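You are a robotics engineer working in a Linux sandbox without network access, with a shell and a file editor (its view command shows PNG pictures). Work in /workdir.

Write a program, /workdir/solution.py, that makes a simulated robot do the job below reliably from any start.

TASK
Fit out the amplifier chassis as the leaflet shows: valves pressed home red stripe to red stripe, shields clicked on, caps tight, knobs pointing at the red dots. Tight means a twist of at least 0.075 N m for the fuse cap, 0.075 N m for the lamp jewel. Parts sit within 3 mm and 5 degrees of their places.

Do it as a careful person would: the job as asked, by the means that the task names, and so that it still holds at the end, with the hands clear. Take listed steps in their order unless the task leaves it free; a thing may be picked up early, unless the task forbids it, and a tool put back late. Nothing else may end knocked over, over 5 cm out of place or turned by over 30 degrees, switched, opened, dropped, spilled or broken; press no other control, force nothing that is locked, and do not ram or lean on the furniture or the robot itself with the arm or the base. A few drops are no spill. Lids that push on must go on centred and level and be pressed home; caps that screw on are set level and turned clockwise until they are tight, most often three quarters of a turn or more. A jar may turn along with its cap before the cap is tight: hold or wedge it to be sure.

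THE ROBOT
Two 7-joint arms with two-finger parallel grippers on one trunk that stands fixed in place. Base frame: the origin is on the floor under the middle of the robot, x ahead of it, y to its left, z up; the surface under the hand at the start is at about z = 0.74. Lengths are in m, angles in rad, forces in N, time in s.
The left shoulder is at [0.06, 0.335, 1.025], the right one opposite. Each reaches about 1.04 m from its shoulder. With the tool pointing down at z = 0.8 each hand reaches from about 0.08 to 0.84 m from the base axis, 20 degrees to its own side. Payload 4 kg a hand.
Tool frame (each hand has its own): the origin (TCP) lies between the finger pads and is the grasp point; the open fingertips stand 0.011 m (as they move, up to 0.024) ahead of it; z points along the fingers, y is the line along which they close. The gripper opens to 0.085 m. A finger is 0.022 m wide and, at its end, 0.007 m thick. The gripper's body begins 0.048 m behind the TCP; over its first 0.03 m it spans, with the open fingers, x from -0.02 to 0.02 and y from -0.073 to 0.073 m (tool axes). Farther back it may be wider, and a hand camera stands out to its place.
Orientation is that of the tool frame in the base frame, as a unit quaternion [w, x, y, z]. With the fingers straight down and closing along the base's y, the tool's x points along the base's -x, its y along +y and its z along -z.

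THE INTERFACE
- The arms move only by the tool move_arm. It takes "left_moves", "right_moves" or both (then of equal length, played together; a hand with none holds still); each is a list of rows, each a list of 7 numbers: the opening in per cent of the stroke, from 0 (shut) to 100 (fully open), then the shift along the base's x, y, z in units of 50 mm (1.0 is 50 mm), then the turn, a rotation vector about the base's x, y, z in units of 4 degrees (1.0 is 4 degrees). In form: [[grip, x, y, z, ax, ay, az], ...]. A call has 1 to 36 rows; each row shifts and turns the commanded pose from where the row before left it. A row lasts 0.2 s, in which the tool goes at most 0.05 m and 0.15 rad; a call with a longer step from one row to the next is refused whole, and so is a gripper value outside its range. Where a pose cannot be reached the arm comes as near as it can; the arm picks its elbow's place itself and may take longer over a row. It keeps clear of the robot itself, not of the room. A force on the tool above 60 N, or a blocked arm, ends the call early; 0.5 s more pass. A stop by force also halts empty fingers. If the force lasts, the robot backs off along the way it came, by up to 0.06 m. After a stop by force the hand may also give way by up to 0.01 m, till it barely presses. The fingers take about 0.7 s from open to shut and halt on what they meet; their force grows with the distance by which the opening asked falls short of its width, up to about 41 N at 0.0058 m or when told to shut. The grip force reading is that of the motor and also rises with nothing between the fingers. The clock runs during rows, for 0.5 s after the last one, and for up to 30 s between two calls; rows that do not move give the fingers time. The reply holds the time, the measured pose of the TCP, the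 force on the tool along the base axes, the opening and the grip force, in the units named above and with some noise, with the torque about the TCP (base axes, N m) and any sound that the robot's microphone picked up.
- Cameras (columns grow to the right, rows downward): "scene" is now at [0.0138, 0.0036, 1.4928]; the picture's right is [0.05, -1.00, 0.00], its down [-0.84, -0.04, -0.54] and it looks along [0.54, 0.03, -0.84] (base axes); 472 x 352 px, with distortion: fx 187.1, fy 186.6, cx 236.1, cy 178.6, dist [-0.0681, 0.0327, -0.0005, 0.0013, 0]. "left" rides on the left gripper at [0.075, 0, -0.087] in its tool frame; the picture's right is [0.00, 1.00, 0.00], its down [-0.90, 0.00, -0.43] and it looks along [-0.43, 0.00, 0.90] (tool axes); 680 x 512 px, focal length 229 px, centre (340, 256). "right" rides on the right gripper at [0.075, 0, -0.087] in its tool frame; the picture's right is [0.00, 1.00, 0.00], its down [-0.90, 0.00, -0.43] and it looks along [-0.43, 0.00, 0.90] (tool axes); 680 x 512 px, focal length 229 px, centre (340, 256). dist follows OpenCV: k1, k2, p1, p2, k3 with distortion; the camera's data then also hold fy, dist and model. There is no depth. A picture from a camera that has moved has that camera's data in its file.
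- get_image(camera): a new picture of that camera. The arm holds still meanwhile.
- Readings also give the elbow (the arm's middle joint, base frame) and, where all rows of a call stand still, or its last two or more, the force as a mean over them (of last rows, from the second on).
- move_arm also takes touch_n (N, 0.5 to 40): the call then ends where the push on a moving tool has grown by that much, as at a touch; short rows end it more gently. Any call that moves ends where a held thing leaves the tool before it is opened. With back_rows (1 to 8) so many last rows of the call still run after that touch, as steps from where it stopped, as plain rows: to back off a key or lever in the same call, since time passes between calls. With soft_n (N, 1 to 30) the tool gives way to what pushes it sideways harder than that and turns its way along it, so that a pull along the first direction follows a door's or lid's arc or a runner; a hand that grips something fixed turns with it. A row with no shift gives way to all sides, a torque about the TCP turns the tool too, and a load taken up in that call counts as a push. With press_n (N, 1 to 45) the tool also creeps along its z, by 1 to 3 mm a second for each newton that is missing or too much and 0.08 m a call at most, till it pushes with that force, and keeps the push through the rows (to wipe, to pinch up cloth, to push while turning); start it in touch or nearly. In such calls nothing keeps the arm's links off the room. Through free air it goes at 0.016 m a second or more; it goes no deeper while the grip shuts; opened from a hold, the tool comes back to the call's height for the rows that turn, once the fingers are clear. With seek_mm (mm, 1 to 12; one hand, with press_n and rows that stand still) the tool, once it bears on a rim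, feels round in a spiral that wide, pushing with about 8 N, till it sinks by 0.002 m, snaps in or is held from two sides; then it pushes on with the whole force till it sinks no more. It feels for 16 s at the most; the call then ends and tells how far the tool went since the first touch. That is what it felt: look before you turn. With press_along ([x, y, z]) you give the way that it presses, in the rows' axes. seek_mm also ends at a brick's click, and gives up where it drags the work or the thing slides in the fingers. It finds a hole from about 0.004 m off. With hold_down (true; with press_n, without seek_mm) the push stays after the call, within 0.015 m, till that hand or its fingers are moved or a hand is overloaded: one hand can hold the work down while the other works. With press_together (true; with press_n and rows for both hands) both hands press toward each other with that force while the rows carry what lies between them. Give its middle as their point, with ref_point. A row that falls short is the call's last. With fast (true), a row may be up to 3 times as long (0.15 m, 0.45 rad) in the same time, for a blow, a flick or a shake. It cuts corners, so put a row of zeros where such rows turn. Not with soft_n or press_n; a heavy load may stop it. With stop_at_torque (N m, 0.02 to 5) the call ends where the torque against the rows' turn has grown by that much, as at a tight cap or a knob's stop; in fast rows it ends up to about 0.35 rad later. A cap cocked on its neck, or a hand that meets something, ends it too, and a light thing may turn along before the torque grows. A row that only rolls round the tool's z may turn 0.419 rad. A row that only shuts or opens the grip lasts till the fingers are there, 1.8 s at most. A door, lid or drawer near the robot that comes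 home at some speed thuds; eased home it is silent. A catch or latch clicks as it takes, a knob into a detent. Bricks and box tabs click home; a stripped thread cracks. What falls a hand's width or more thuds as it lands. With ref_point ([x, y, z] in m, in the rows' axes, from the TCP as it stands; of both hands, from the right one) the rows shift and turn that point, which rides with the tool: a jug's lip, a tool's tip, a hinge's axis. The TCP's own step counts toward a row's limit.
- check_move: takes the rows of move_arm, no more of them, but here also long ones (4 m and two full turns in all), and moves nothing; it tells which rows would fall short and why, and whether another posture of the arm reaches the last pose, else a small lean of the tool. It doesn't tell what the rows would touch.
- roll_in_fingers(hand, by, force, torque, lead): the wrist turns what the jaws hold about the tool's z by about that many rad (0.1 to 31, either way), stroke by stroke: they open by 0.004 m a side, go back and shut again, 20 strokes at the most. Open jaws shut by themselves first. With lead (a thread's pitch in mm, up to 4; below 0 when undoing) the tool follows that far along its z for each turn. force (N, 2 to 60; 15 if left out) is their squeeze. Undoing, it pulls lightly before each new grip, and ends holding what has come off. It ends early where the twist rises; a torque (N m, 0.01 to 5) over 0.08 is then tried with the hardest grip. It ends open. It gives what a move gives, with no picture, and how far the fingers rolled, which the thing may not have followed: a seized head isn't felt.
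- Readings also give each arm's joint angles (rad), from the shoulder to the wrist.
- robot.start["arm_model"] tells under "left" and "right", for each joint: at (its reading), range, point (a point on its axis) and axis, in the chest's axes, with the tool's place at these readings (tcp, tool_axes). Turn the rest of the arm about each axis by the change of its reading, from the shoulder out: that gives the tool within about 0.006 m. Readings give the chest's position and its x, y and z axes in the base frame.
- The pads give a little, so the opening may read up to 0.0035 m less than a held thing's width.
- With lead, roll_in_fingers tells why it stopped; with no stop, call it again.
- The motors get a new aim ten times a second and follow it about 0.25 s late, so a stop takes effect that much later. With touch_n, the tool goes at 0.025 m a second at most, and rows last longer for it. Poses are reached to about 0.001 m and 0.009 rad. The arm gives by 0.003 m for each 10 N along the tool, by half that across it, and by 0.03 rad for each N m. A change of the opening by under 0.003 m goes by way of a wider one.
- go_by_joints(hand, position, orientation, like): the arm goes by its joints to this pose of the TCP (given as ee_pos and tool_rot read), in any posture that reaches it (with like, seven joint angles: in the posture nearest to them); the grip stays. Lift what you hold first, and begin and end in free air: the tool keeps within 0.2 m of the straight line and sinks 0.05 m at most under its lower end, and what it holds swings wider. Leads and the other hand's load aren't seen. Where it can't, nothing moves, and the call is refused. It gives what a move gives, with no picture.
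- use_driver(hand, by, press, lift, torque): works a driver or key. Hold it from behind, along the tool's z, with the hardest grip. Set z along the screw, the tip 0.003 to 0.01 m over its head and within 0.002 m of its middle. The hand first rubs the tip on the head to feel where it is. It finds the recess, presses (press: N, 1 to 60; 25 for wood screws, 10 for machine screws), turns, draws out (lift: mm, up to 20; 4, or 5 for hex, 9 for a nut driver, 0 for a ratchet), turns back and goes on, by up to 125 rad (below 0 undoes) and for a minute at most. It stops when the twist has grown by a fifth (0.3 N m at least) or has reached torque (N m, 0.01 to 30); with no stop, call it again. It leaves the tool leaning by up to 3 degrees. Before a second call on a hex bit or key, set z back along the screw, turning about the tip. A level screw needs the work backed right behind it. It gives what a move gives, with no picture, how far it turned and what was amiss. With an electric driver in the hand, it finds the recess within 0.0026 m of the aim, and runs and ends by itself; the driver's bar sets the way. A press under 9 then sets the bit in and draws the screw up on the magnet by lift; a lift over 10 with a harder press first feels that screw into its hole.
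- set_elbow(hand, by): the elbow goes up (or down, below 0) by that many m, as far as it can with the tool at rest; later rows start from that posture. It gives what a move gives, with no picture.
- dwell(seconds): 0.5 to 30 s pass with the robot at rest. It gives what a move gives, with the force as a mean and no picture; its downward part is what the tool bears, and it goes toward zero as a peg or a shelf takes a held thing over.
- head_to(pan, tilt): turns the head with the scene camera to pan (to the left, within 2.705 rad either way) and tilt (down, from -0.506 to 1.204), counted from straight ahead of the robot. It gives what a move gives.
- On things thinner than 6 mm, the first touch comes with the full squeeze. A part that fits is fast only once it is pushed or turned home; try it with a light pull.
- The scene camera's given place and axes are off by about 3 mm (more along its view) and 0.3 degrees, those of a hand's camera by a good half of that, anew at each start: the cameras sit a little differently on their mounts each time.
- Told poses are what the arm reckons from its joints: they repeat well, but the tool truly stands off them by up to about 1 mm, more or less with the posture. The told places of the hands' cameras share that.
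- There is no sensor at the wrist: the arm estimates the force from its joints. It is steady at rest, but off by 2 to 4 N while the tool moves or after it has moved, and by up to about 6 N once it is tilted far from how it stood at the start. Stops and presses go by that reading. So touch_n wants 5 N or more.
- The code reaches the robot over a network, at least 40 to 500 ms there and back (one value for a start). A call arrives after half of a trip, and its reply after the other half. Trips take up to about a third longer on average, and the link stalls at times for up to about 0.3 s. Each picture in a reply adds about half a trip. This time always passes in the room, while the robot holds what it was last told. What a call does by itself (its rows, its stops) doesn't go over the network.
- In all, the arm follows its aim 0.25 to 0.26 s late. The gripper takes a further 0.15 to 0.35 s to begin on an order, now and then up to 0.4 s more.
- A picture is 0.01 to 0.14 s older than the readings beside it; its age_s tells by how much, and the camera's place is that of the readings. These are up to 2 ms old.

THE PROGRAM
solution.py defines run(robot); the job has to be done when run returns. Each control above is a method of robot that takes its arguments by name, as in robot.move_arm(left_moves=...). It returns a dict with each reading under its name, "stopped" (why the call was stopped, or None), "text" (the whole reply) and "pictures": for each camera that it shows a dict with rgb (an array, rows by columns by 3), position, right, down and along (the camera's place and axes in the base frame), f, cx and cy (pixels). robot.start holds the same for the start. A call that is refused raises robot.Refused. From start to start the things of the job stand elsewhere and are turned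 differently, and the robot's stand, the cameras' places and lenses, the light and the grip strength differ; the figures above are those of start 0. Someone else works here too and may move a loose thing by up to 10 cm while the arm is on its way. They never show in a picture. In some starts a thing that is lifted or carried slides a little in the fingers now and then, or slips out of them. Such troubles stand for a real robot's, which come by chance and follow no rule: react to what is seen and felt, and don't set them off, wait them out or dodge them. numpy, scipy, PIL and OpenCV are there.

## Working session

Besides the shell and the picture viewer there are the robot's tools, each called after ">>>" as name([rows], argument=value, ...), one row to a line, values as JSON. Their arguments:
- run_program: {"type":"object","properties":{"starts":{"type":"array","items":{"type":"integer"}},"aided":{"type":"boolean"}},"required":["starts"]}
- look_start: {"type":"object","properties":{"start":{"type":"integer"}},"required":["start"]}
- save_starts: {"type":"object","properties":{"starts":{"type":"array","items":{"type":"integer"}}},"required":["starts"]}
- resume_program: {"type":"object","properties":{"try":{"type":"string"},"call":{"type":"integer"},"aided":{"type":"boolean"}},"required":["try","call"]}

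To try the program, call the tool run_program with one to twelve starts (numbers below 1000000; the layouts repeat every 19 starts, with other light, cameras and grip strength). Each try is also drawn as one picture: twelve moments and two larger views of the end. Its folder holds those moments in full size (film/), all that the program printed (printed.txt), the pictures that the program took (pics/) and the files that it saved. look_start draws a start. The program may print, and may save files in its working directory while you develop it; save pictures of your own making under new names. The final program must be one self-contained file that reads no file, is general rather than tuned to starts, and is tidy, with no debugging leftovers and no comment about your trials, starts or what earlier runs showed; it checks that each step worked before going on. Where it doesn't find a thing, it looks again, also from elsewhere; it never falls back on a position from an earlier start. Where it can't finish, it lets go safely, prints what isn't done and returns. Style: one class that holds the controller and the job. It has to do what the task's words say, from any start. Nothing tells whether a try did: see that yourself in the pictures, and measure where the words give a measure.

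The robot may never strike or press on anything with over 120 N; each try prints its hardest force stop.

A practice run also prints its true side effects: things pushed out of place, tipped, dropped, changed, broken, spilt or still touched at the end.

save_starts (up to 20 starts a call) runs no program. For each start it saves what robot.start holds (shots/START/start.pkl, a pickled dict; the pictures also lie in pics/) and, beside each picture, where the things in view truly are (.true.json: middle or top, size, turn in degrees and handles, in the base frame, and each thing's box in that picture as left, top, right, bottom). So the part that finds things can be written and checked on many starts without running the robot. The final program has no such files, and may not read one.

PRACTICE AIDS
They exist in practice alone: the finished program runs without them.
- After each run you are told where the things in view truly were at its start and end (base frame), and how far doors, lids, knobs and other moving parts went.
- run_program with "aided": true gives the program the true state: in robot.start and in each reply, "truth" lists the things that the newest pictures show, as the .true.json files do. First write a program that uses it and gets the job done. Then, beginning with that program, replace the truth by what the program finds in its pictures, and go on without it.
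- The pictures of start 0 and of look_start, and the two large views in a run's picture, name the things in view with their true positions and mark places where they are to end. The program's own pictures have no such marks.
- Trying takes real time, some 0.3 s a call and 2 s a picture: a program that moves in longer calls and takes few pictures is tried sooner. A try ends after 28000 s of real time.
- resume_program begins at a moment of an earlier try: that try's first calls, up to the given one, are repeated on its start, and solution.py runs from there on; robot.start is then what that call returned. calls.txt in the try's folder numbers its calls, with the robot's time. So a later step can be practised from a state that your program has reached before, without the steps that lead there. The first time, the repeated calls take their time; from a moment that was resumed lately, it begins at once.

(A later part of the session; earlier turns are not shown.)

```bash
cd /workdir; cat src/e_job.py
```

```text
# ---------------------------------------------------------------- the job

# The leaflet's steps: kind, places, height of the seated top and length of the way in (mm), pressing force (N).
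STEPS = [('bulb', [LAMP_HOLDER], 27, 11, 10),
         ('fuse', [FUSE_HOLDER], 31.5, 18.5, 6),
         ('jewel', [LAMP_HOLDER], 32.5, 16.5, 5),
         ('fuse cap', [FUSE_HOLDER], 35.5, 14, 5),
         ('small valve', NOVAL, 62.5, 7.5, 16),
         ('shield', NOVAL, 67, 62.5, 12),
         ('power valve', OCTAL[:2], 82.5, 14.5, 25),
         ('rectifier', OCTAL[2:], 96.5, 14.5, 25),
         ('knob', SHAFTS, 19, 13.5, 10)]
SILENT = ('fuse', *SCREWED)
TIGHT = 0.1
LEAST_TURN = 4.5
PARK = np.array([0.36, 0.63, 0.97, 0, 0, 80])
PARK_JOINTS = [-0.8, 0.35, 0, 1.7, 0, 1.1, 1.9]
LEANS = [(0, 0), (25, 0), (-25, 0), (0, 25), (0, -25)]
CELL = 0.003
Mishap = RuntimeError


class ChassisFitter:
    """Controls both arms and does the job. A Mishap ends the current action; the job goes on from what is then known."""

    def __init__(self, robot):
        self.robot, self.read, self.snapped = robot, robot.start, False
        self.mount = {hand: np.zeros(6) for hand in SIDE}
        self.offset = {hand: np.zeros(3) for hand in SIDE}
        self.bench_colour = {hand: np.array([4.9, 0.19, 0.4]) for hand in SIDE}
        self.aim = {hand: stance(*self.pose(hand)) for hand in SIDE}
        self.opening = dict.fromkeys(SIDE, FULL_WIDTH)
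        self.held = dict.fromkeys(SIDE)
        self.origin, self.axes, self.leaflet, self.rack = None, None, [320, -320], None
        self.boxes, self.loose, self.sites = [], [], []
        self.floor, self.clutter, self.surveys = None, None, 0
        self.missing, self.doubts, self.shunned = [], [], []
        self.chance = np.random.default_rng(0)

    # ------------------------------------------------------------ moving

    def pose(self, hand):
        w, x, y, z = self.read[hand + '_tool_rot']
        return np.array(self.read[hand + '_ee_pos']) - self.offset[hand], Rotation.from_quat([x, y, z, w]).as_matrix()

    def width(self, hand):
        return self.read[hand + '_gripper_width']

    def error(self, hand, goal):
        """How far (m, degrees) the tool stands from the goal."""
        (pos, axes), (wanted, wanted_axes) = self.pose(hand), pose_of(goal)
        return np.linalg.norm(pos - wanted), np.degrees(Rotation.from_matrix(axes @ wanted_axes.T).magnitude())

    def is_at(self, hand, goal, distance, degrees):
        return all(np.less(self.error(hand, goal), (distance, degrees)))

    def rows(self, hand, stances):
        pos, axes = poses_of(np.vstack([self.aim[hand], stances]))
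        turns = Rotation.from_matrix(axes[1:] @ axes[:-1].transpose(0, 2, 1)).as_rotvec(degrees=True)
        grip = np.full((len(stances), 1), 100 * min(self.opening[hand] / FULL_WIDTH, 1))
        return np.hstack([grip, np.diff(pos, axis=0) / 0.05, turns / 4]).tolist()

    def take_in(self, hand, reply, free):
        """Note a reply. After a free move the arm's aim is where it was sent; else it is where the tool stands."""
        self.read = reply
        for sound in re.findall(r'\b(snap|pop)\b', reply['text']):
            self.snapped = sound == 'snap'
        measured = stance(*self.pose(hand), self.aim[hand][5])
        share = 0.3 if free and not reply['stopped'] and self.is_at(hand, self.aim[hand], 0.003, 2) else 1
        self.aim[hand] = self.aim[hand] + share * (measured - self.aim[hand])

    def play(self, hand, stances, **options):
        """Move through the stances. Only a touch or a press that was asked for may end that early."""
        for first in range(0, len(stances), 36):
            chunk = stances[first:first + 36]
            reply = self.robot.move_arm(**{hand + '_moves': self.rows(hand, chunk)}, **options)
            self.aim[hand] = chunk[-1]
            self.take_in(hand, reply, 'press_n' not in options)
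            slipped = 'left the tool' in (reply['stopped'] or '')
            self.check_loads(hand if slipped else None)
            if slipped or reply['stopped'] and not options:
                raise Mishap(reply['stopped'])
            if reply['stopped']:
                break

    def check_loads(self, suspect):
        """Notice when a held part is gone, draw back from where it fell, and note that place for a search."""
        for hand, held in self.held.items():
            if held and (hand == suspect or self.width(hand) < held.width - 0.004):
                self.held[hand] = None
                self.set_opening(hand, 0)
                if self.width(hand) < 0.5 * held.width:
                    self.missing.append(middle_of(placed(held, *self.pose(hand))))
                    if not self.held[OTHER[hand]]:
                        self.slide(hand, self.aim[hand] + 0.04 * UP)
                    #D log('  SLIP at', rel(self.missing[-1]))
                    raise Mishap(f'the {held.kind} slipped out')
                self.held[hand], held.width = held, self.width(hand)

    def slide(self, hand, goal, step=0.02, **options):
        """Go straight to a goal near by."""
        goal = np.append(goal[:5], self.aim[hand][5] + wrap(goal[5] - self.aim[hand][5]))
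        self.play(hand, np.vstack([between(self.aim[hand], goal, step, 4), goal]), **options)

    def arrive(self, hand, goal):
        """Go straight to a goal near by, and make up for what the arm falls short."""
        self.slide(hand, goal, 0.01)
        if not self.is_at(hand, goal, 0.0006, 0.6):
            self.aim[hand] = stance(*self.pose(hand), self.aim[hand][5])
            self.slide(hand, goal)
        if not self.is_at(hand, goal, 0.0025, 2):
            self.shunned.append((hand, goal))
            #D log('  short', hand, rel(goal[:3]), goal[3:], np.array(self.error(hand, goal)) * [1000, 1])
            raise Mishap('the arm fell short')

    def set_opening(self, hand, width):
        if width != self.opening[hand] or width == 0:
            self.opening[hand] = width
            self.play(hand, np.tile(self.aim[hand], (2, 1)))

    def press(self, hand, force, **options):
        self.play(hand, np.tile(self.aim[hand], (6, 1)), press_n=force, press_along=[0, 0, -1], **options)

    def scenery(self, but=None):
        parts = [p for p in self.loose if trust(p) > 0.7 or not self.is_astray(p)]
        parts += [site.part for site in self.sites if site.part]
        return self.boxes + [p for p in parts if not (but and overlap(p, but))]

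    def other_hand(self, hand):
        other = OTHER[hand]
        width = open_width(self.held[other].kind) if self.held[other] else self.width(other)
        return [placed(b, *self.pose(other)) for b in hand_boxes(width)]

    def things(self, hand):
        load = self.held[OTHER[hand]]
        return self.scenery() + self.other_hand(hand) + ([placed(load, *self.pose(OTHER[hand]))] if load else [])

    def haze(self):
        """The room that things may take up which have not been seen yet, or have been moved since."""
        boxes = [box('haze', (0, -900, 0), (1200, 900, 35 if self.surveys else 108), BENCH_Z * EZ)]
        for part in self.loose:
            height = (bounds(part)[1][2] - radius_of(part.kind) * abs(part.axis[2]) - BENCH_Z) / MM
            if trust(part) > 0.75 and height > 35:
                boxes.append(box('haze', (-115, -115, 0), (115, 115, height), np.append(part.top[:2], BENCH_Z)))
        return boxes

    def travel(self, hand, goal):
        """Go to a goal round all that is known."""
        held, start = self.held[hand], self.aim[hand]
        spheres = np.vstack([hand_balls(round(self.width(hand), 3))] + ([load_balls(held)] if held else []))
        for end in windings(hand, start, goal):
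            way = plan_route(hand, spheres, start, end, self.things(hand), self.haze(), self.origin[0] - 0.14)
            if way is None:
                continue
            legs = [np.vstack([between(a, b, 0.028 if held else 0.045, 7), b])
                    for a, b in zip(way, way[1:]) if abs(a - b).max() > 1e-6]
            stances = np.vstack(legs or [end])
            coarse = stances[::-(len(stances) // 37 + 1)][::-1]
            if 'every row is in reach' in self.robot.check_move(**{hand + '_moves': self.rows(hand, coarse)})['text']:
                self.play(hand, stances)
                if self.is_at(hand, end, 0.004, 3):
                    return
                break
        self.shunned.append((hand, goal))
        #D log('  noway', hand, rel(start[:3]), start[3:], '->', rel(goal[:3]), goal[3:], 'route' if way is not None else 'no route', np.array(self.error(hand, goal)) * [1000, 1]); keep('noway', goal=goal, hand=hand, **state())
        raise Mishap('no way there')

    def is_wound(self, hand, most):
        """Whether the shoulder's joints have wandered from their usual posture."""
        _, pitch, roll = self.read[hand + '_joint angles'][:3]
        return pitch < -0.2 or abs(roll) > most

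    def park(self, hand):
        """Take the hand out of the way, and bring its arm back to the usual posture."""
        goal = PARK * [1, SIDE[hand], 1, 1, 1, SIDE[hand]]
        if not self.is_at(hand, goal, 0.02, 10):
            try:
                self.travel(hand, goal)
            except Mishap:
                self.travel(hand, np.array([min(self.aim[hand][0], self.origin[0]), self.aim[hand][1], PARK[2], *self.aim[hand][3:]]))
        if self.is_wound(hand, 0.7) or not self.is_at(hand, goal, 0.02, 10):
            x, y, z, w = Rotation.from_matrix(pose_of(goal)[1]).as_quat()
            #D log('  unwind', hand, self.read[hand + '_joint angles'])
            self.take_in(hand, self.robot.go_by_joints(hand=hand, position=list(goal[:3]), orientation=[w, x, y, z],
                                                       like=PARK_JOINTS), False)
            #D log('  unwound', hand, self.read[hand + '_joint angles'])

    def make_room(self, hand):
        """Park the other hand, unless it holds a part out to this one."""
        if not self.held[OTHER[hand]]:
            self.park(OTHER[hand])

    # ------------------------------------------------------------ looking

    def picture(self, camera):
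        return self.robot.get_image(camera=camera)['pictures'][camera]

    def snap(self, hand):
        view = make_view(self.picture(hand), self.mount[hand])
        view.pos = view.pos - self.offset[hand]
        hidden = hand_mask(view, *self.pose(hand), self.width(hand))
        develop(view, self.boxes + self.other_hand(hand), hidden, self.bench_colour[hand])
        self.bench_colour[hand] = view.bench_colour
        return view

    def tour(self, hand, stances, take, enough=None):
        """Take a picture at each of the stances that can be reached, till there are enough."""
        pictures = []
        for goal in stances:
            if len(pictures) == enough:
                break
            try:
                self.travel(hand, goal)
            except Mishap:
                continue
            self.set_opening(hand, FULL_WIDTH)
            pictures.append(take(hand))
        return pictures

    def look_at(self, hand, part, count, leans=LEANS):
        self.make_room(hand)
        targets = part.top - np.outer([0.1, 0.3, 0.7], part.axis) * length_of(part.kind)
        anchor = targets[1] + self.chance.uniform(-0.008, 0.008, 3)
        valve = part if part.mark is not None and part.kind != 'knob' else None
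        stances = plan_views(hand, targets, [anchor], leans, (0.13, 0.16, 0.2), 0, self.aim[hand], self.things(hand),
                             count + 3, valve)
        views = self.tour(hand, stances, self.snap, count)
        if len(views) < 2:
            raise Mishap(f'no view of the {part.kind}')
        return views

    def look_over(self, hand, low, high, count):
        """Pictures of a rectangle of the bench, taken from above all that may stand on it."""
        def grid(step):
            xs, ys = (np.arange(a + self.chance.uniform(0, step / 2), b, step) for a, b in zip(low, high))
            return np.array([(x, y, BENCH_Z + 0.015) for x in xs for y in ys])

        self.make_room(hand)
        targets = grid(0.04)
        for b in self.boxes:
            if b.name in ('chassis', 'rack'):
                targets[box_gap(b, targets) < 0, 2] += 2 * b.half[2]
        targets = targets[np.all([box_gap(b, targets) > 0.002 for b in self.boxes], 0)]
        stances = plan_views(hand, targets, grid(0.08), LEANS, (0.22, 0.26), BENCH_Z + 0.145, self.aim[hand],
                             self.things(hand), count)
        return self.tour(hand, short_tour(hand, self.aim[hand], stances), self.snap)

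    def on_chassis(self, points):
        """Points in the chassis' own frame."""
        return (points - self.origin) @ self.axes

    def is_astray(self, part):
        """Whether a loose part lies on the chassis."""
        return all(abs(self.on_chassis(middle_of(part))[:2]) < (0.087, 0.155))

    def remember(self, views, low, high, count):
        """Bring what is known of a rectangle of the bench up to date."""
        self.clutter[bench_seen(views, self.floor)] = 0
        kinds = [kind for kind in SHAPES if kind == 'thumb nut' or self.open_sites(kind)]
        found = find_parts(views, kinds, self.boxes, [*low, BENCH_Z + 0.003], [*high, BENCH_Z + 0.105], count)
        unseen = []
        for part in self.loose:
            middle = middle_of(part)
            near = best_views(views, middle, 7) if ((low < middle[:2]) & (middle[:2] < high)).all() else []
            if len(near) < 2:
                unseen.append(part)
                continue
            again = settle(near, part, self.boxes)
            if trust(again) < 0.5:
                if trust(part) > 0.8 and self.open_sites(part.kind):
                    self.missing.append(middle)
                continue
            if np.linalg.norm(middle_of(again) - middle) < 0.003 and angle(again.axis, part.axis) < 10:
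                again.score = max(again.score, (again.score + part.score) / 2)
            if trust(again) > 0.75:
                found.append(again)
            else:
                unseen.append(part)
        found = strongest([p for p in found if trust(p) > 0.55 and self.may_be_loose(p)])
        for part in found:
            part.mark, _ = find_mark(best_views(views, part.top, 8), part)
        self.loose = strongest(found + [p for p in unseen if not any(trust(q) > 0.75 and overlap(p, q) for q in found)])

    def may_be_loose(self, part):
        """False for a part in its place, and for the pictures of parts on the leaflet."""
        x, y, _ = self.on_chassis(middle_of(part)) / MM
        fitted = any(overlap(part, site.part) for site in self.sites if site.part)
        return not fitted and not (x > 60 and abs(y) < 150) and not (x > 105 and self.leaflet[1] < y < self.leaflet[0])

    def furnish(self):
        self.boxes = furniture(self.origin, self.axes, self.leaflet, self.rack)

    def find_chassis(self):
        picture = self.robot.start['pictures']['scene']
< truncated lines 297-582 >
...ind == kind and self.doubts_about(p) < (3 if trust(p) > 0.75 else 1)]
        parts = sorted(parts, key=lambda p: 0.1 * self.doubts_about(p) - trust(p))[:len(self.open_sites(kind))]
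        if not parts:
            self.doubts = []
            for hand in SIDE:
                self.survey(hand)
            self.surveys += 1
            return
        sure = [p for p in parts if trust(p) > 0.8] or parts[:1]
        plan = self.plan_grip(SIDE, [p for p in sure if self.is_astray(p)] or sure, blind=True)
        part, views = self.inspect(plan.hand, plan.part) if plan else self.inspect(nearer_hand(sure[0].top), sure[0])
        plan = self.plan_grip(SIDE, [part])
        if not plan:
            #D keep('nogrip', part=part, **state())
            return self.push_out(part)
        self.grasp(plan, views, self.boxes)
        self.loose = [p for p in self.loose if p is not part]
        self.slide(plan.hand, self.aim[plan.hand] + 0.03 * UP, 0.005, touch_n=15)

    def bring_on(self, hand):
        """Take the held part one step nearer to its place."""
        held = self.held[hand]
        self.make_room(hand)
        marks = None if held.mark is None else held.mark[None]
        plans = self.plan_sequels(hand, held, marks, self.scenery(), self.free_spots(None), tried=held.failed)
        plan = min(plans, key=lambda p: p.cost[0])
        if not np.isfinite(plan.cost[0]):
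            raise Mishap(f'no way on with the {held.kind}')
        held.failed.append(plan.way)
        #D log('on', hand, plan.way, plan.cost[0], stance(plan.pos[0], plan.axes[0])[3:] if plan.way != 'pass' else ''); keep('on', plan=plan, **state())
        if plan.way == 'insert':
            self.insert(hand, plan.site, plan.axes[0])
        elif plan.way == 'pass':
            self.pass_on(hand)
        else:
            self.set_down(hand, stance(plan.pos[0], plan.axes[0]))

    def set_down(self, hand, goal):
        held = self.held[hand]
        self.travel(hand, goal + 0.018 * UP)
        self.slide(hand, goal - 0.004 * UP, 0.003, touch_n=5)
        part = placed(held, *self.pose(hand))
        part.top[2] += BENCH_Z - lowest(part.kind, part.top, part.axis)
        self.loose.append(Record(kind=part.kind, top=part.top, axis=part.axis, mark=part.mark, score=CLEAR[part.kind]))
        #D log('  down', vs(self.loose[-1]), 'above', (self.pose(hand)[0][2] - goal[2]) * 1000)
        self.let_go(hand, held.kind)

    def plan_meeting(self, giver):
        """Where the giver should hold its part for the other hand to take it, and how that hand will."""
        held, meetings, best = self.held[giver], [], None
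        for z, tilt in product((0.11, 0.16), (-45, -20, 0, 20, 45, 70, 90)):
            axis = turn(EX, SIDE[giver] * tilt) @ EZ
            middle = np.array([min(self.origin[0] - 0.13, 0.46), 0, BENCH_Z + z])
            pos, axes = tool_poses(held, middle + axis * length_of(held.kind) / 2, axis)
            cost = 3 * z + ramp(SIDE[giver] * axes[:, 1, 2], -0.3, 0.3)
            cost = self.pose_costs(giver, open_width(held.kind), pos, axes, self.scenery(), cost)
            meetings.append((cost.min(), stance(pos[cost.argmin()], axes[cost.argmin()])))
        for cost, goal in sorted(meetings, key=lambda m: m[0]):
            hand = [placed(b, *pose_of(goal)) for b in hand_boxes(open_width(held.kind))]
            plan = self.plan_grip([OTHER[giver]], [placed(held, *pose_of(goal))], hand, (best[0] if best else 14) - cost, blind=True)
            if plan:
                best = cost + plan.cost, goal, plan
        if not best:
            raise Mishap(f'the {held.kind} cannot be passed on')
        return best[1:]

    def pass_on(self, giver):
        taker, held = OTHER[giver], self.held[giver]
        goal, plan = self.plan_meeting(giver)
        self.travel(giver, goal)
        part = placed(held, *self.pose(giver))
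        lean = stance(plan.pos, plan.axes)[3:5]
        views = self.look_at(taker, part, 3, [lean, lean / 2, (0, 0), lean / 2 + (0, 25), lean / 2 - (0, 25)])
        fits = [polish(views, held.kind, middle_of(part) - slid * part.axis, end * part.axis, None, 'free')
                for slid, end in product((0, 0.006), (1, -1))]
        part = max(fits, key=lambda fit: appeal(views, fit) + 0.04 * fit.axis @ part.axis)
        part.mark, _ = find_mark(views, part)
        #D log('  in air', goal[3:], vs(part), 'moved', (part.top - placed(held, *self.pose(giver)).top) * 1000)
        plan = self.plan_grip([taker], [part], self.other_hand(taker)) if trust(part) > 0.55 else None
        if not plan:
            raise Mishap(f'the {held.kind} cannot be taken over')
        self.grasp(plan, views, None)
        self.let_go(giver, held.kind)

    def study_load(self, hand, view):
        """Note how the held part has turned in the fingers, if the view shows that well enough."""
        held, (pos, axes) = self.held[hand], self.pose(hand)
        part = placed(held, pos, axes)
        if part.mark is not None:
            mark, doubt = refine_mark([(view, part)], part.mark)
            #D log('  load', vs(part), 'turned', wrap(bearing(mark) - bearing(part.mark)), 'sg', doubt)
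            if doubt < 2 and angle(mark, part.mark) > (0 if held.kind == 'knob' else 5):
                held.mark = axes.T @ mark

    def seat_stance(self, hand, site, axes):
        """The tool's stance, turned about as these axes are, at which the held part sits in its place."""
        held = self.held[hand]
        axes = swing(axes @ held.axis, EZ) @ axes
        if site.mark is not None and held.mark is not None:
            axes = turn(EZ, bearing(site.mark) - bearing(axes @ held.mark)) @ axes
        return stance(site.top - axes @ held.top, axes)

    def insert(self, hand, site, axes):
        self.travel(hand, self.seat_stance(hand, site, axes) + (site.way + 0.012) * UP)
        view = self.snap(hand)
        self.study_load(hand, view)
        seat = self.seat_stance(hand, site, axes)
        misses = [seen - self.origin - self.axes @ place for place, seen in sight_landmarks(view, self.origin, self.axes, 0.004)]
        #D log('  hover', vs(placed(self.held[hand], *self.pose(hand))), 'marks', len(misses), np.median(misses, 0) * 1000 if misses else '')
        if len(misses) > 1:
            seat[:2] += np.median(misses, 0)[:2]
        for twist in (0, 7, -7) if site.mark is not None and site.kind != 'knob' else (0, 0):
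            goal = seat + [0, 0, 0, 0, 0, twist]
            self.arrive(hand, goal + (site.way + 0.009) * UP)
            if self.drive_home(hand, site, goal):
                return self.finish(hand, site)
            self.slide(hand, self.aim[hand] + (site.way + 0.004) * UP, 0.004, touch_n=30)
        raise Mishap(f'the {site.kind} did not go in')

    def drive_home(self, hand, site, seat):
        """Lower the held part into its place and press it; returns whether it snapped in or, if silent, went in."""
        def height():
            return self.pose(hand)[0][2] - seat[2]

        self.snapped = False
        self.slide(hand, seat - 0.004 * UP, 0.004, touch_n=6)
        #D log('  touch', (self.pose(hand)[0] - seat[:3]) * 1000, self.snapped, self.read[hand + '_ft_force'])
        if height() < -0.003 and not self.snapped:
            return False
        if height() < 0.009 and not self.snapped:
            self.press(hand, site.force)
            #D log('  press', (self.pose(hand)[0] - seat[:3]) * 1000, self.snapped, self.read[hand + '_ft_force'])
        if not (height() < 0.004 if site.kind in SILENT else self.snapped):
            self.press(hand, site.force, seek_mm=3)
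            #D log('  seek', (self.pose(hand)[0] - seat[:3]) * 1000, self.snapped, self.read[hand + '_ft_force'])
        return -0.003 < height() < 0.009 if site.kind in SILENT else self.snapped

    def roll(self, hand, site, by, **options):
        """Turn a cap between the fingers along its thread, and count how far it has been turned."""
        self.held[hand] = None
        self.take_in(hand, self.robot.roll_in_fingers(hand=hand, by=by, force=15, lead=float(np.sign(by)), **options), False)
        self.opening[hand] = self.width(hand)
        site.turned += np.copysign(float(re.search(r'fingers rolled: (\S+)', self.read['text'])[1]), by)

    def screw_down(self, hand, site):
        """Turn the cap till the twist shows it tight. One that binds at once is cocked, not tight."""
        for _ in range(4):
            self.roll(hand, site, 14, torque=TIGHT)
            if 'rose to the torque' in self.read['text']:
                return site.turned > LEAST_TURN
        return False

    def finish(self, hand, site):
        """Tighten the part if it screws on, let go of it and see how it sits."""
        site.part = Record(kind=site.kind, top=site.top, axis=EZ, mark=site.mark)
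        site.tries += 1
        site.fast = self.screw_down(hand, site) if site.kind in SCREWED else site.kind == 'fuse' or self.snapped
        self.let_go(hand, site.kind)
        self.check(site, [self.snap(hand)] + self.look_at(hand, site.part, 2))

    def check(self, site, views):
        """Measure the part at a site, and note whether it sits as it should."""
        kind, middle = site.kind, middle_of(site)
        part = polish(views, kind, middle, EZ, None, 'slide', (0.8, 0.4, 0.2))
        other = max((polish(views, kind, middle + dz * EZ, EZ, None, 'free') for dz in (0.002, 0.007, 0.014)), key=trust)
        #D gain = trust(other) - trust(part)
        if trust(other) > trust(part) + (0.15 if site.fast else 0.05) and other.top[2] > site.top[2] - 0.003:
            part = other
        site.seated = np.linalg.norm(middle_of(part) - middle) < 0.0027 and angle(part.axis, EZ) < 4.5
        part.mark, doubt = find_mark(views, part)
        if site.seated and part.mark is not None and kind in ('power valve', 'rectifier'):
            part.mark = match_stripes(views, site, part.mark)
        site.part, site.done = part, False
        #D log('check', vs(part), 'sg', doubt, 'off', (part.top - site.top) * 1000, 'other', gain, (middle_of(other) - middle) * 1000, angle(other.axis, EZ), site.fast); keep('check', site=site, **state())
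        if trust(part) < 0.45:
            site.part = None
            self.missing.append(site.top)
            return
        patience = min(site.tries - 1, 3)
        aligned = site.mark is None or part.mark is not None and angle(part.mark, site.mark) + doubt < 3.3 + 0.4 * patience
        site.done = site.seated and aligned and (site.fast or patience == 3 and kind not in SCREWED)

    def correct(self, site):
        """Take hold of a part that sits badly, and set it right in its place or lift it out for a new try."""
        plan = self.plan_grip(SIDE, [site.part])
        views = self.look_at(plan.hand if plan else nearer_hand(site.top), site.part, 3)
        self.check(site, views)
        if site.done or not site.part:
            return
        plan = self.plan_grip(SIDE, [site.part])
        if not plan:
            raise Mishap(f'no grip on the {site.kind}')
        self.snapped = site.fast
        self.grasp(plan, views, None)
        hand, near = plan.hand, np.linalg.norm(site.part.top - site.top) < 0.006
        if plan.way == 'insert' and near and site.kind not in SCREWED and (site.tries % 3 or site.seated and site.fast):
            seat = self.seat_stance(hand, site, plan.axes)
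            self.slide(hand, np.concatenate([self.aim[hand][:3] if site.seated else [*seat[:2], self.aim[hand][2]], seat[3:]]))
            if not (site.seated and self.snapped):
                self.press(hand, site.force + 4)
            return self.finish(hand, site)
        if site.turned:
            held = self.held[hand]
            self.roll(hand, site, -min(site.turned, 13) - 2)
            self.set_opening(hand, 0)
            self.held[hand], site.turned = held, 0
        site.part = None
        self.slide(hand, self.aim[hand] + (site.way + 0.012) * UP, 0.004, touch_n=35)

    # ------------------------------------------------------------ the steps

    def holder(self):
        return next((hand for hand in SIDE if self.held[hand]), None)

    def fit_all(self, kind):
        """Fill every site of this kind; returns whether that was achieved."""
        self.shunned = []
        for _ in range(24 + 6 * len(self.open_sites(kind))):
            misfits = [site for site in self.open_sites(kind) if site.part]
            try:
                for hand in SIDE:
                    if self.is_wound(hand, 1.45):
                        self.park(hand)
                if self.holder():
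                    self.bring_on(self.holder())
                elif self.missing:
                    self.search(self.missing.pop())
                elif misfits:
                    self.correct(misfits[0])
                elif self.open_sites(kind) and self.surveys < 5:
                    self.pick_up(kind)
                else:
                    break
            except (Mishap, self.robot.Refused) as trouble:
                print(f'{kind}: {trouble}')
        return not self.open_sites(kind)

    def do_job(self):
        self.find_chassis()
        for hand in SIDE:
            self.calibrate_hand(hand)
            self.survey(hand)
        self.surveys = 1
        for kind, *_ in STEPS:
            if not self.fit_all(kind):
                return

    def put_down(self, hand):
        """Stand or lay the held part on a free spot of the bench."""
        plans = self.plan_sequels(hand, self.held[hand], None, self.scenery(), self.free_spots(None), tried=['insert', 'pass'] * 9)
        plan = min((p for p in plans if p.way in ('stand', 'lay')), key=lambda p: p.cost[0])
        self.set_down(hand, stance(plan.pos[0], plan.axes[0]))

    def lower_and_release(self, hand):
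        self.slide(hand, np.concatenate([self.aim[hand][:2], [BENCH_Z], self.aim[hand][3:]]), 0.005, touch_n=5)
        self.let_go(hand, self.held[hand].kind)

    def stand_clear(self):
        """Put down whatever is still held and take both hands away from the work."""
        for hand in sorted(SIDE, key=lambda h: bool(self.held[h])):
            for release in (self.put_down, self.put_down, self.put_down, self.lower_and_release, self.lower_and_release):
                try:
                    if self.held[hand]:
                        release(hand)
                    self.park(hand)
                    break
                except (Mishap, self.robot.Refused) as trouble:
                    print(f'{hand} hand: {trouble}')

    def run(self):
        try:
            self.do_job()
        except (Mishap, self.robot.Refused) as trouble:
            print(f'stopped: {trouble}')
        if self.boxes:
            self.stand_clear()
        left = [kind for kind, *_ in STEPS if self.open_sites(kind) or not self.sites]
        print('not done: ' + ', '.join(left) if left else 'all parts are fitted')


def run(robot):
    ChassisFitter(robot).run()
```

```bash
cd /workdir; sed -n 292,585p src/e_job.py
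```

```text
    def furnish(self):
        self.boxes = furniture(self.origin, self.axes, self.leaflet, self.rack)

    def find_chassis(self):
        picture = self.robot.start['pictures']['scene']
        for pan, tilt in ((0, 0.9), (0.3, 1.05), (-0.3, 0.8), (None, None)):
            score, self.origin, yaw = spot_chassis(make_view(picture))
            if score > 0.75:
                self.axes = turn(EZ, yaw)
                return self.furnish()
            if pan is not None:
                for hand in SIDE:
                    self.slide(hand, np.append([0.33, SIDE[hand] * 0.46], self.aim[hand][2:]), 0.04)
                self.robot.head_to(pan=pan, tilt=tilt)
                picture = self.picture('scene')
        raise Mishap('the chassis was not found')

    def calibrate_hand(self, hand):
        """Find the camera's mount, and where this arm takes the chassis to be. The first hand fixes the frame."""
        self.make_room(hand)
        side, yaw = SIDE[hand], bearing(self.axes[:, 0])
        for x, z in ((-0.02, 0.09), (-0.04, 0.1), (-0.01, 0.12)):
            stances = [np.array([*(self.origin + self.axes @ [x, side * y, z]), side * lean, 0, side * spin])
                       for y, lean, spin in ((0, 0, 0), (-0.07, 0, 0), (0, 25, 0), (0, -25, 0), (0, 0, 180), (0.07, 0, 90))]
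            pictures = self.tour(hand, stances, self.picture)
            result = calibrate(pictures, self.origin, yaw) if pictures else None
            if result:
                break
        else:
            raise Mishap('the sockets were not found')
        self.mount[hand], origin, yaw = result
        if not self.sites:
            self.lay_out(np.append(origin[:2], BENCH_Z + CHASSIS_HEIGHT), turn(EZ, yaw))
        self.offset[hand] = origin - self.origin
        #D log('calibrated', hand, len(pictures), self.mount[hand] * 1000, origin * 1000, yaw)
        self.aim[hand] = stance(*self.pose(hand))

    def lay_out(self, origin, axes):
        self.origin, self.axes = origin, axes
        self.furnish()
        self.sites = [Record(kind=kind, top=origin + axes @ np.array([x, y, top]) * MM, axis=EZ, way=way * MM, force=force,
                             mark=axes @ EX * (1 if kind == 'knob' else -1) if kind in MARK else None,
                             part=None, done=False, seated=False, fast=False, turned=0, tries=0)
                      for kind, places, top, way, force in STEPS for x, y, _ in places]
        self.floor = plane_grid(np.append(origin[:2], BENCH_Z + 0.004), np.eye(3), 110, 180, CELL)
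        self.clutter = np.ones(self.floor.shape[:2], np.float32)

    def survey(self, hand):
        """Look over this hand's half of the bench for the leaflet's edge, the rack and the parts."""
        self.make_room(hand)
        side = SIDE[hand]
        stances = [np.array([*(self.origin + self.axes @ [x, side * y, 0.125]), 0, lean, side * yaw])
                   for x, y, lean, yaw in ((0, 0.31, -20, 50), (0.02, 0.39, 0, 90), (0.02, 0.245, 0, 270))]
        views = self.tour(hand, stances, self.snap)
        for view in views:
            set_depth(view, furniture(self.origin, self.axes, (100, -100), None))
        self.leaflet[side < 0] = find_leaflet_edge(views, self.origin, self.axes, side)
        self.furnish()
        low = self.origin[:2] + [-0.22, min(-side * 0.01, side * 0.4)]
        high = low + [0.51, 0.41]
        views += self.look_over(hand, low, high, 11)
        self.rack = find_rack(views, self.origin) or self.rack
        self.furnish()
        for view in views:
            set_depth(view, self.boxes)
        #D log('survey', hand, len(views), self.leaflet, self.rack and rel(self.rack.centre))
        self.remember(views, low, high, 8)
        #D log('  ', *[f'{p.kind}{rel(middle_of(p))}{angle(p.axis, EZ):.0f}/{trust(p):.2f}' for p in self.loose if side * rel(p.top)[1] > -10]); keep('survey', **state())

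    def search(self, place):
        """Look round the place where a part was last known to be."""
        low, high = np.maximum(place[:2] - 0.14, self.origin[:2] - [0.22, 1]), place[:2] + 0.14
        self.remember(self.look_over(nearer_hand(place), low, high, 6), low, high, 4)
        #D log('search', rel(place), *[vs(p) for p in self.loose if np.linalg.norm(p.top - place) < 0.25 and trust(p) > 0.65 and p.kind == next(s.kind for s in self.sites if not s.done)]); keep('search', **state())

    def doubts_about(self, part):
        return sum(np.linalg.norm(middle_of(part) - place) < 0.008 for place in self.doubts)

    def inspect(self, hand, part):
        """The part as seen from near by, and those views."""
        views, middle = self.look_at(hand, part, 4), middle_of(part)
        self.remember(views, middle[:2] - 0.06, middle[:2] + 0.06, 2)
        same = [p for p in self.loose if p.kind == part.kind and overlap(p, part)]
        if not same:
            raise Mishap(f'the {part.kind} is not there')
        fresh = settle(views, same[0], self.boxes)
        enough = (0.78 if length_of(part.kind) < 0.04 else 0.68) - 0.04 * min(self.surveys, 2.5)
        if trust(fresh) < enough - 0.1 or (trust(fresh) + trust(part)) / 2 < enough:
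            self.doubts.append(middle_of(same[0]))
            #D log('unclear', hand, vs(fresh))
            raise Mishap(f'the {part.kind} is not plain to see')
        vars(same[0]).update(vars(fresh), mark=find_mark(views, fresh)[0])
        #D log('seen', hand, vs(same[0]), 'sg', find_mark(views, fresh)[1], 'was', trust(part))
        return same[0], views

    # ------------------------------------------------------------ choosing

    def open_sites(self, kind):
        return [site for site in self.sites if site.kind == kind and not site.done]

    def pose_costs(self, hand, width, pos, axes, things, cost=0, bound=np.inf, most=None):
        """What it costs to have the hand at each of these poses, and to come there and go again opened this wide."""
        ends = np.concatenate([pos, pos - STANDOFF * axes[:, :, 2], pos + STANDOFF * EZ])
        slack = leeway(hand, ends, np.tile(axes, (3, 1, 1))).reshape(3, -1).min(0)
        cost = cost + strain(slack) + (angle(axes[:, :, 2], -EZ) / 60) ** 2
        for who, goal in self.shunned:
            there, turned = pose_of(goal)
            alike = np.einsum('pij,ij->p', axes, turned) > 1 + 2 * np.cos(np.radians(25))
            cost = cost + 2 * (who == hand) * alike * (np.linalg.norm(pos - there, axis=1) < 0.1)
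        able = np.argsort(cost)[:most]
        able = able[cost[able] < bound]
        total = np.full(len(pos), np.inf)
        if len(able):
            sweep = pos[able] - np.multiply.outer(np.linspace(0, STANDOFF, 4), axes[able, :, 2])
            gaps = clearance(hand, hand_balls(width), sweep.reshape(-1, 3), np.tile(axes[able], (4, 1, 1)), things)
            total[able] = cost[able] + tightness(gaps.reshape(4, -1).min(0))
        return total

    def clutter_at(self, points):
        """For each row of points: the share of them that is low over a spot not seen to be bare bench."""
        cells = (points - self.floor[0, 0])[..., 1::-1] / CELL
        return (lookup(self.clutter, cells) * (points[..., 2] < BENCH_Z + 0.014)).mean(-1)

    def free_spots(self, but):
        """Two places on the bench in front of the chassis, within both hands' reach, with room round them."""
        spots = np.array([(self.origin[0] - x, y, BENCH_Z) for x in (0.145, 0.165) for y in np.arange(-0.16, 0.17, 0.02)])
        ring = plane_grid(np.zeros(3), np.eye(3), 3, 3, 0.008).reshape(-1, 3)
        room = np.min([gap_to(thing, spots + 0.01 * EZ) for thing in self.scenery(but)], 0)
        order = spots[np.argsort(self.clutter_at(spots[:, None] + ring) - 20 * np.minimum(room, 0.055) + abs(spots[:, 1]))]
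        return order[0], next(s for s in order if np.linalg.norm(s - order[0]) > 0.07)

    def plan_insertions(self, hand, grip, marks, things, bound):
        """For each open site and each direction that the mark may have in the hand: cost and pose of the tool there."""
        for site in self.open_sites(grip.kind):
            if site.part and any(thing is site.part for thing in things):
                continue
            pos, axes = tool_poses(grip, site.top, EZ)
            cost = 0.4 - 2 * SIDE[hand] * self.on_chassis(site.top)[1]
            if site.mark is not None and site.kind != 'knob':
                cost = cost + 0.8 * ramp(angle(axes[:, :, 0], site.mark), 60, 150)
            cost = self.pose_costs(hand, open_width(grip.kind), pos, axes, things, cost, bound)
            k = [cost.argmin()] if marks is None else (marks @ (site.mark @ axes).T).argmax(1)
            yield Record(way='insert', site=site, cost=cost[k], pos=pos[k], axes=axes[k])

    def plan_sequels(self, hand, grip, marks, things, spots, bound=np.inf, tried=(), blind=False):
        """The ways to go on with a part in this grip. Marks lists the directions that its mark may have, if known."""
        kind, sequels = grip.kind, []
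        for price, way in sorted((price + 2.5 * tried.count(way), way) for way, price in ways_on(grip).items()):
            plans = []
            if price >= bound:
                break
            if way == 'insert' and (marks is not None or kind not in MARK or blind):
                plans = list(self.plan_insertions(hand, grip, marks, things, bound - price))
            elif way == 'pass':
                reach = [leeway(OTHER[hand], *tool_poses(grips(kind)[0], site.top + STANDOFF * EZ, EZ)).max()
                         for site in self.open_sites(kind)]
                plans = [Record(way=way, cost=np.array([0.6 + min(strain(max(reach)), 3)]))]
            elif way != 'insert':
                rests = [(s + EZ * length_of(kind), EZ) for s in spots] if way == 'stand' else [
                    (s + EZ * radius_of(kind) + axis * length_of(kind) / 2, axis) for s in spots for axis in (EX, -EX)]
                pos, axes = (np.concatenate(p) for p in zip(*(tool_poses(grip, *rest) for rest in rests)))
                cost = self.pose_costs(hand, open_width(kind), pos[::3], axes[::3], things, 0, bound - price, 16)
                k = [cost.argmin()]
                plans = [Record(way=way, cost=cost[k], pos=pos[::3][k], axes=axes[::3][k])]
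            for plan in plans:
                plan.cost = plan.cost + price
                bound = min(bound, plan.cost.max())
            sequels += plans
        return sequels

    def plan_grip(self, hands, parts, in_the_way=(), bound=np.inf, blind=False):
        """The cheapest way for one of the hands to take one of the parts, counting what has to follow; or None.

        A blind plan takes it that a mark not seen so far will turn out to lie well.
        """
        kind, best = parts[0].kind, None
        spots, scenery = self.free_spots(parts[0]), [self.scenery(part) for part in parts]
        for least, _, grip in sorted((g.cost + min(ways_on(g).values()), k, g) for k, g in enumerate(grips(kind))):
            if least >= bound:
                break
            for hand, (part, things) in product(hands, zip(parts, scenery)):
                pos, axes = tool_poses(grip, part.top, part.axis)
                tips = fingertips(pos, axes, open_width(kind))
                digging = (tips[..., 2].min(1) < lowest(kind, part.top, part.axis) + 0.0008) & (not in_the_way)
                cost = np.where(digging, np.inf, 3 * self.clutter_at(tips))
                cost = self.pose_costs(hand, open_width(kind), pos, axes, things + list(in_the_way), cost, bound - least)
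                if not np.isfinite(cost).any():
                    continue
                cost += grip.cost + self.chance.uniform(0, 0.7 * self.doubts_about(part) + 1e-6, len(cost))
                marks = None if part.mark is None else part.mark @ axes
                for sequel in self.plan_sequels(hand, grip, marks, things, spots, bound - cost.min(), blind=blind):
                    total = cost + sequel.cost
                    if total.min() < bound:
                        bound, k = total.min(), total.argmin()
                        best = Record(cost=bound, hand=hand, part=part, grip=grip, pos=pos[k], axes=axes[k], way=sequel.way)
        return best

    def plan_push(self, part):
        """The hand, first stance and last stance of shut fingers that push a part toward more room."""
        things, middle = self.scenery(part), middle_of(part)
        level = lowest(part.kind, part.top, part.axis) + 0.002
        for shift in shifts_to_room(part, things, self.origin[0] - 0.18):
            way = unit(shift)
            turns = [(0, 0, 0, *lean, bearing(way) + yaw) for lean in 0.7 * np.array(LEANS) for yaw in range(0, 360, 90)]
            spots = [(along * length_of(part.kind) * part.axis + aside * np.cross(EZ, way), back + radius_of(part.kind))
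                     for along, aside, back in product((-0.33, 0, 0.33), (-0.006, 0, 0.006), (0.012, 0.018))]
            axes = np.tile(poses_of(turns)[1], (len(spots), 1, 1))
            aside, back = (np.repeat(column, len(turns), 0) for column in zip(*spots))
            pos = middle + aside - np.outer(back, way) - reach_of_tips(0) * axes[:, :, 2]
            pos[:, 2] += level - fingertips(pos, axes, 0)[..., 2].min(1)
            tips = fingertips(pos, axes, 0)
            costs = {}
            for hand in SIDE:
                cost = 50 * abs(aside @ np.cross(EZ, way)) + abs(axes[:, :, 0] @ way) + 3 * self.clutter_at(tips)
                cost = self.pose_costs(hand, 0, pos, axes, things + [part], cost + self.chance.uniform(0, 0.5, len(cost)))
                for share in (0.4, 0.8, 1.2):
                    cost = self.pose_costs(hand, 0, pos + share * shift, axes, things, cost, most=60)
                costs[hand] = cost
            hand = min(SIDE, key=lambda h: costs[h].min())
            k = costs[hand].argmin()
            if costs[hand][k] < 14:
                return hand, stance(pos[k], axes[k]), stance(pos[k] + 1.2 * shift, axes[k])
        raise Mishap(f'no grip on the {part.kind}')

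    # ------------------------------------------------------------ handling

    def push_out(self, part):
        """Push a part that is hemmed in to where the fingers can get round it."""
        self.doubts.append(middle_of(part))
        hand, first, last = self.plan_push(part)
        #D log('push', hand, rel(first[:3]), first[3:], (last - first)[:3] * 1000)
        self.make_room(hand)
        self.set_opening(hand, 0)
        self.travel(hand, drawn_back(first))
        self.slide(hand, first, 0.005, touch_n=6)
        if self.is_at(hand, first, 0.004, 3):
            self.slide(hand, last, 0.003, touch_n=8)
            self.slide(hand, self.aim[hand] + 0.06 * (first - last))
        self.slide(hand, drawn_back(self.aim[hand]), 0.012)
        self.missing.append(self.aim[hand][:3])

    def grasp(self, plan, views, solids):
        """Take a part as planned, after a last look from just in front of it."""
        #D log('grasp', plan.hand, 'slant', plan.grip.slant, plan.way, plan.cost, stance(plan.pos, plan.axes)[3:]); keep('grasp', plan=plan, **state())
        hand, part, kind = plan.hand, plan.part, plan.part.kind
        self.make_room(hand)
        self.set_opening(hand, open_width(kind))
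        self.travel(hand, drawn_back(stance(plan.pos, plan.axes)))
        view = self.snap(hand)
        glimpse = polish([view], kind, middle_of(part), part.axis, None, 'shift', (0.6,))
        if trust(glimpse) < 0.45 and solids and not self.doubts_about(part):
            self.doubts.append(middle_of(part))
            raise Mishap(f'the {kind} seems to have been moved')
        views = views + [view, view]
        fresh = settle(views, part, solids) if solids else polish(views, kind, middle_of(part), part.axis, None, 'free', (1, 0.4))
        fresh.mark, _ = find_mark(views[:-1], fresh)
        #D log('  glimpse', trust(glimpse), vs(fresh))
        tilt = swing(part.axis, fresh.axis)
        goal = stance(middle_of(fresh) + tilt @ (plan.pos - middle_of(part)), tilt @ plan.axes)
        self.arrive(hand, drawn_back(goal, STANDOFF - 0.01))
        self.slide(hand, goal, 0.005, touch_n=8)
        if self.is_at(hand, goal, 0.004, 3):
            if self.read['stopped']:
                self.slide(hand, drawn_back(self.aim[hand], 0.001))
            self.set_opening(hand, 0)
            #D log('  shut', self.width(hand) * 1000, self.read[hand + '_grasp_force'], 'off', (self.pose(hand)[0] - goal[:3]) * 1000, 'F', self.read[hand + '_ft_force'])
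            if 1.3 * radius_of(kind) < self.width(hand) < 2 * radius_of(kind) + 0.003:
                return self.note_hold(hand, fresh, plan.grip)
        #D log('  missed', 'off', (self.pose(hand)[0] - goal[:3]) * 1000, 'F', self.read[hand + '_ft_force'], self.read[hand + '_ft_torque'])
        self.doubts.append(middle_of(part))
        self.shunned.append((hand, goal))
        self.let_go(hand, kind)
        raise Mishap(f'the fingers missed the {kind}')

    def note_hold(self, hand, part, grip):
        """Note how the part lies in the hand; the fingers have brought it into the plane between them."""
        pos, axes = self.pose(hand)
        held = placed(part, -axes.T @ pos, axes.T)
        held.top, held.axis = held.top * [1, 0, 1], unit(held.axis * [1, 0, 1])
        if held.mark is not None:
            held.mark = unit(held.mark - held.axis * (held.mark @ held.axis))
        held.slant, held.free, held.width, held.failed = grip.slant, grip.free, self.width(hand), []
        self.held[hand] = held

    def let_go(self, hand, kind):
        self.held[hand] = None
        self.set_opening(hand, open_width(kind))
        self.slide(hand, drawn_back(self.aim[hand]), 0.012)

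    def pick_up(self, kind):
        parts = [p for p in self.loose if p.kind == kind and self.doubts_about(p) < (3 if trust(p) > 0.75 else 1)]
        parts = sorted(parts, key=lambda p: 0.1 * self.doubts_about(p) - trust(p))[:len(self.open_sites(kind))]
        if not parts:
            self.doubts = []
```

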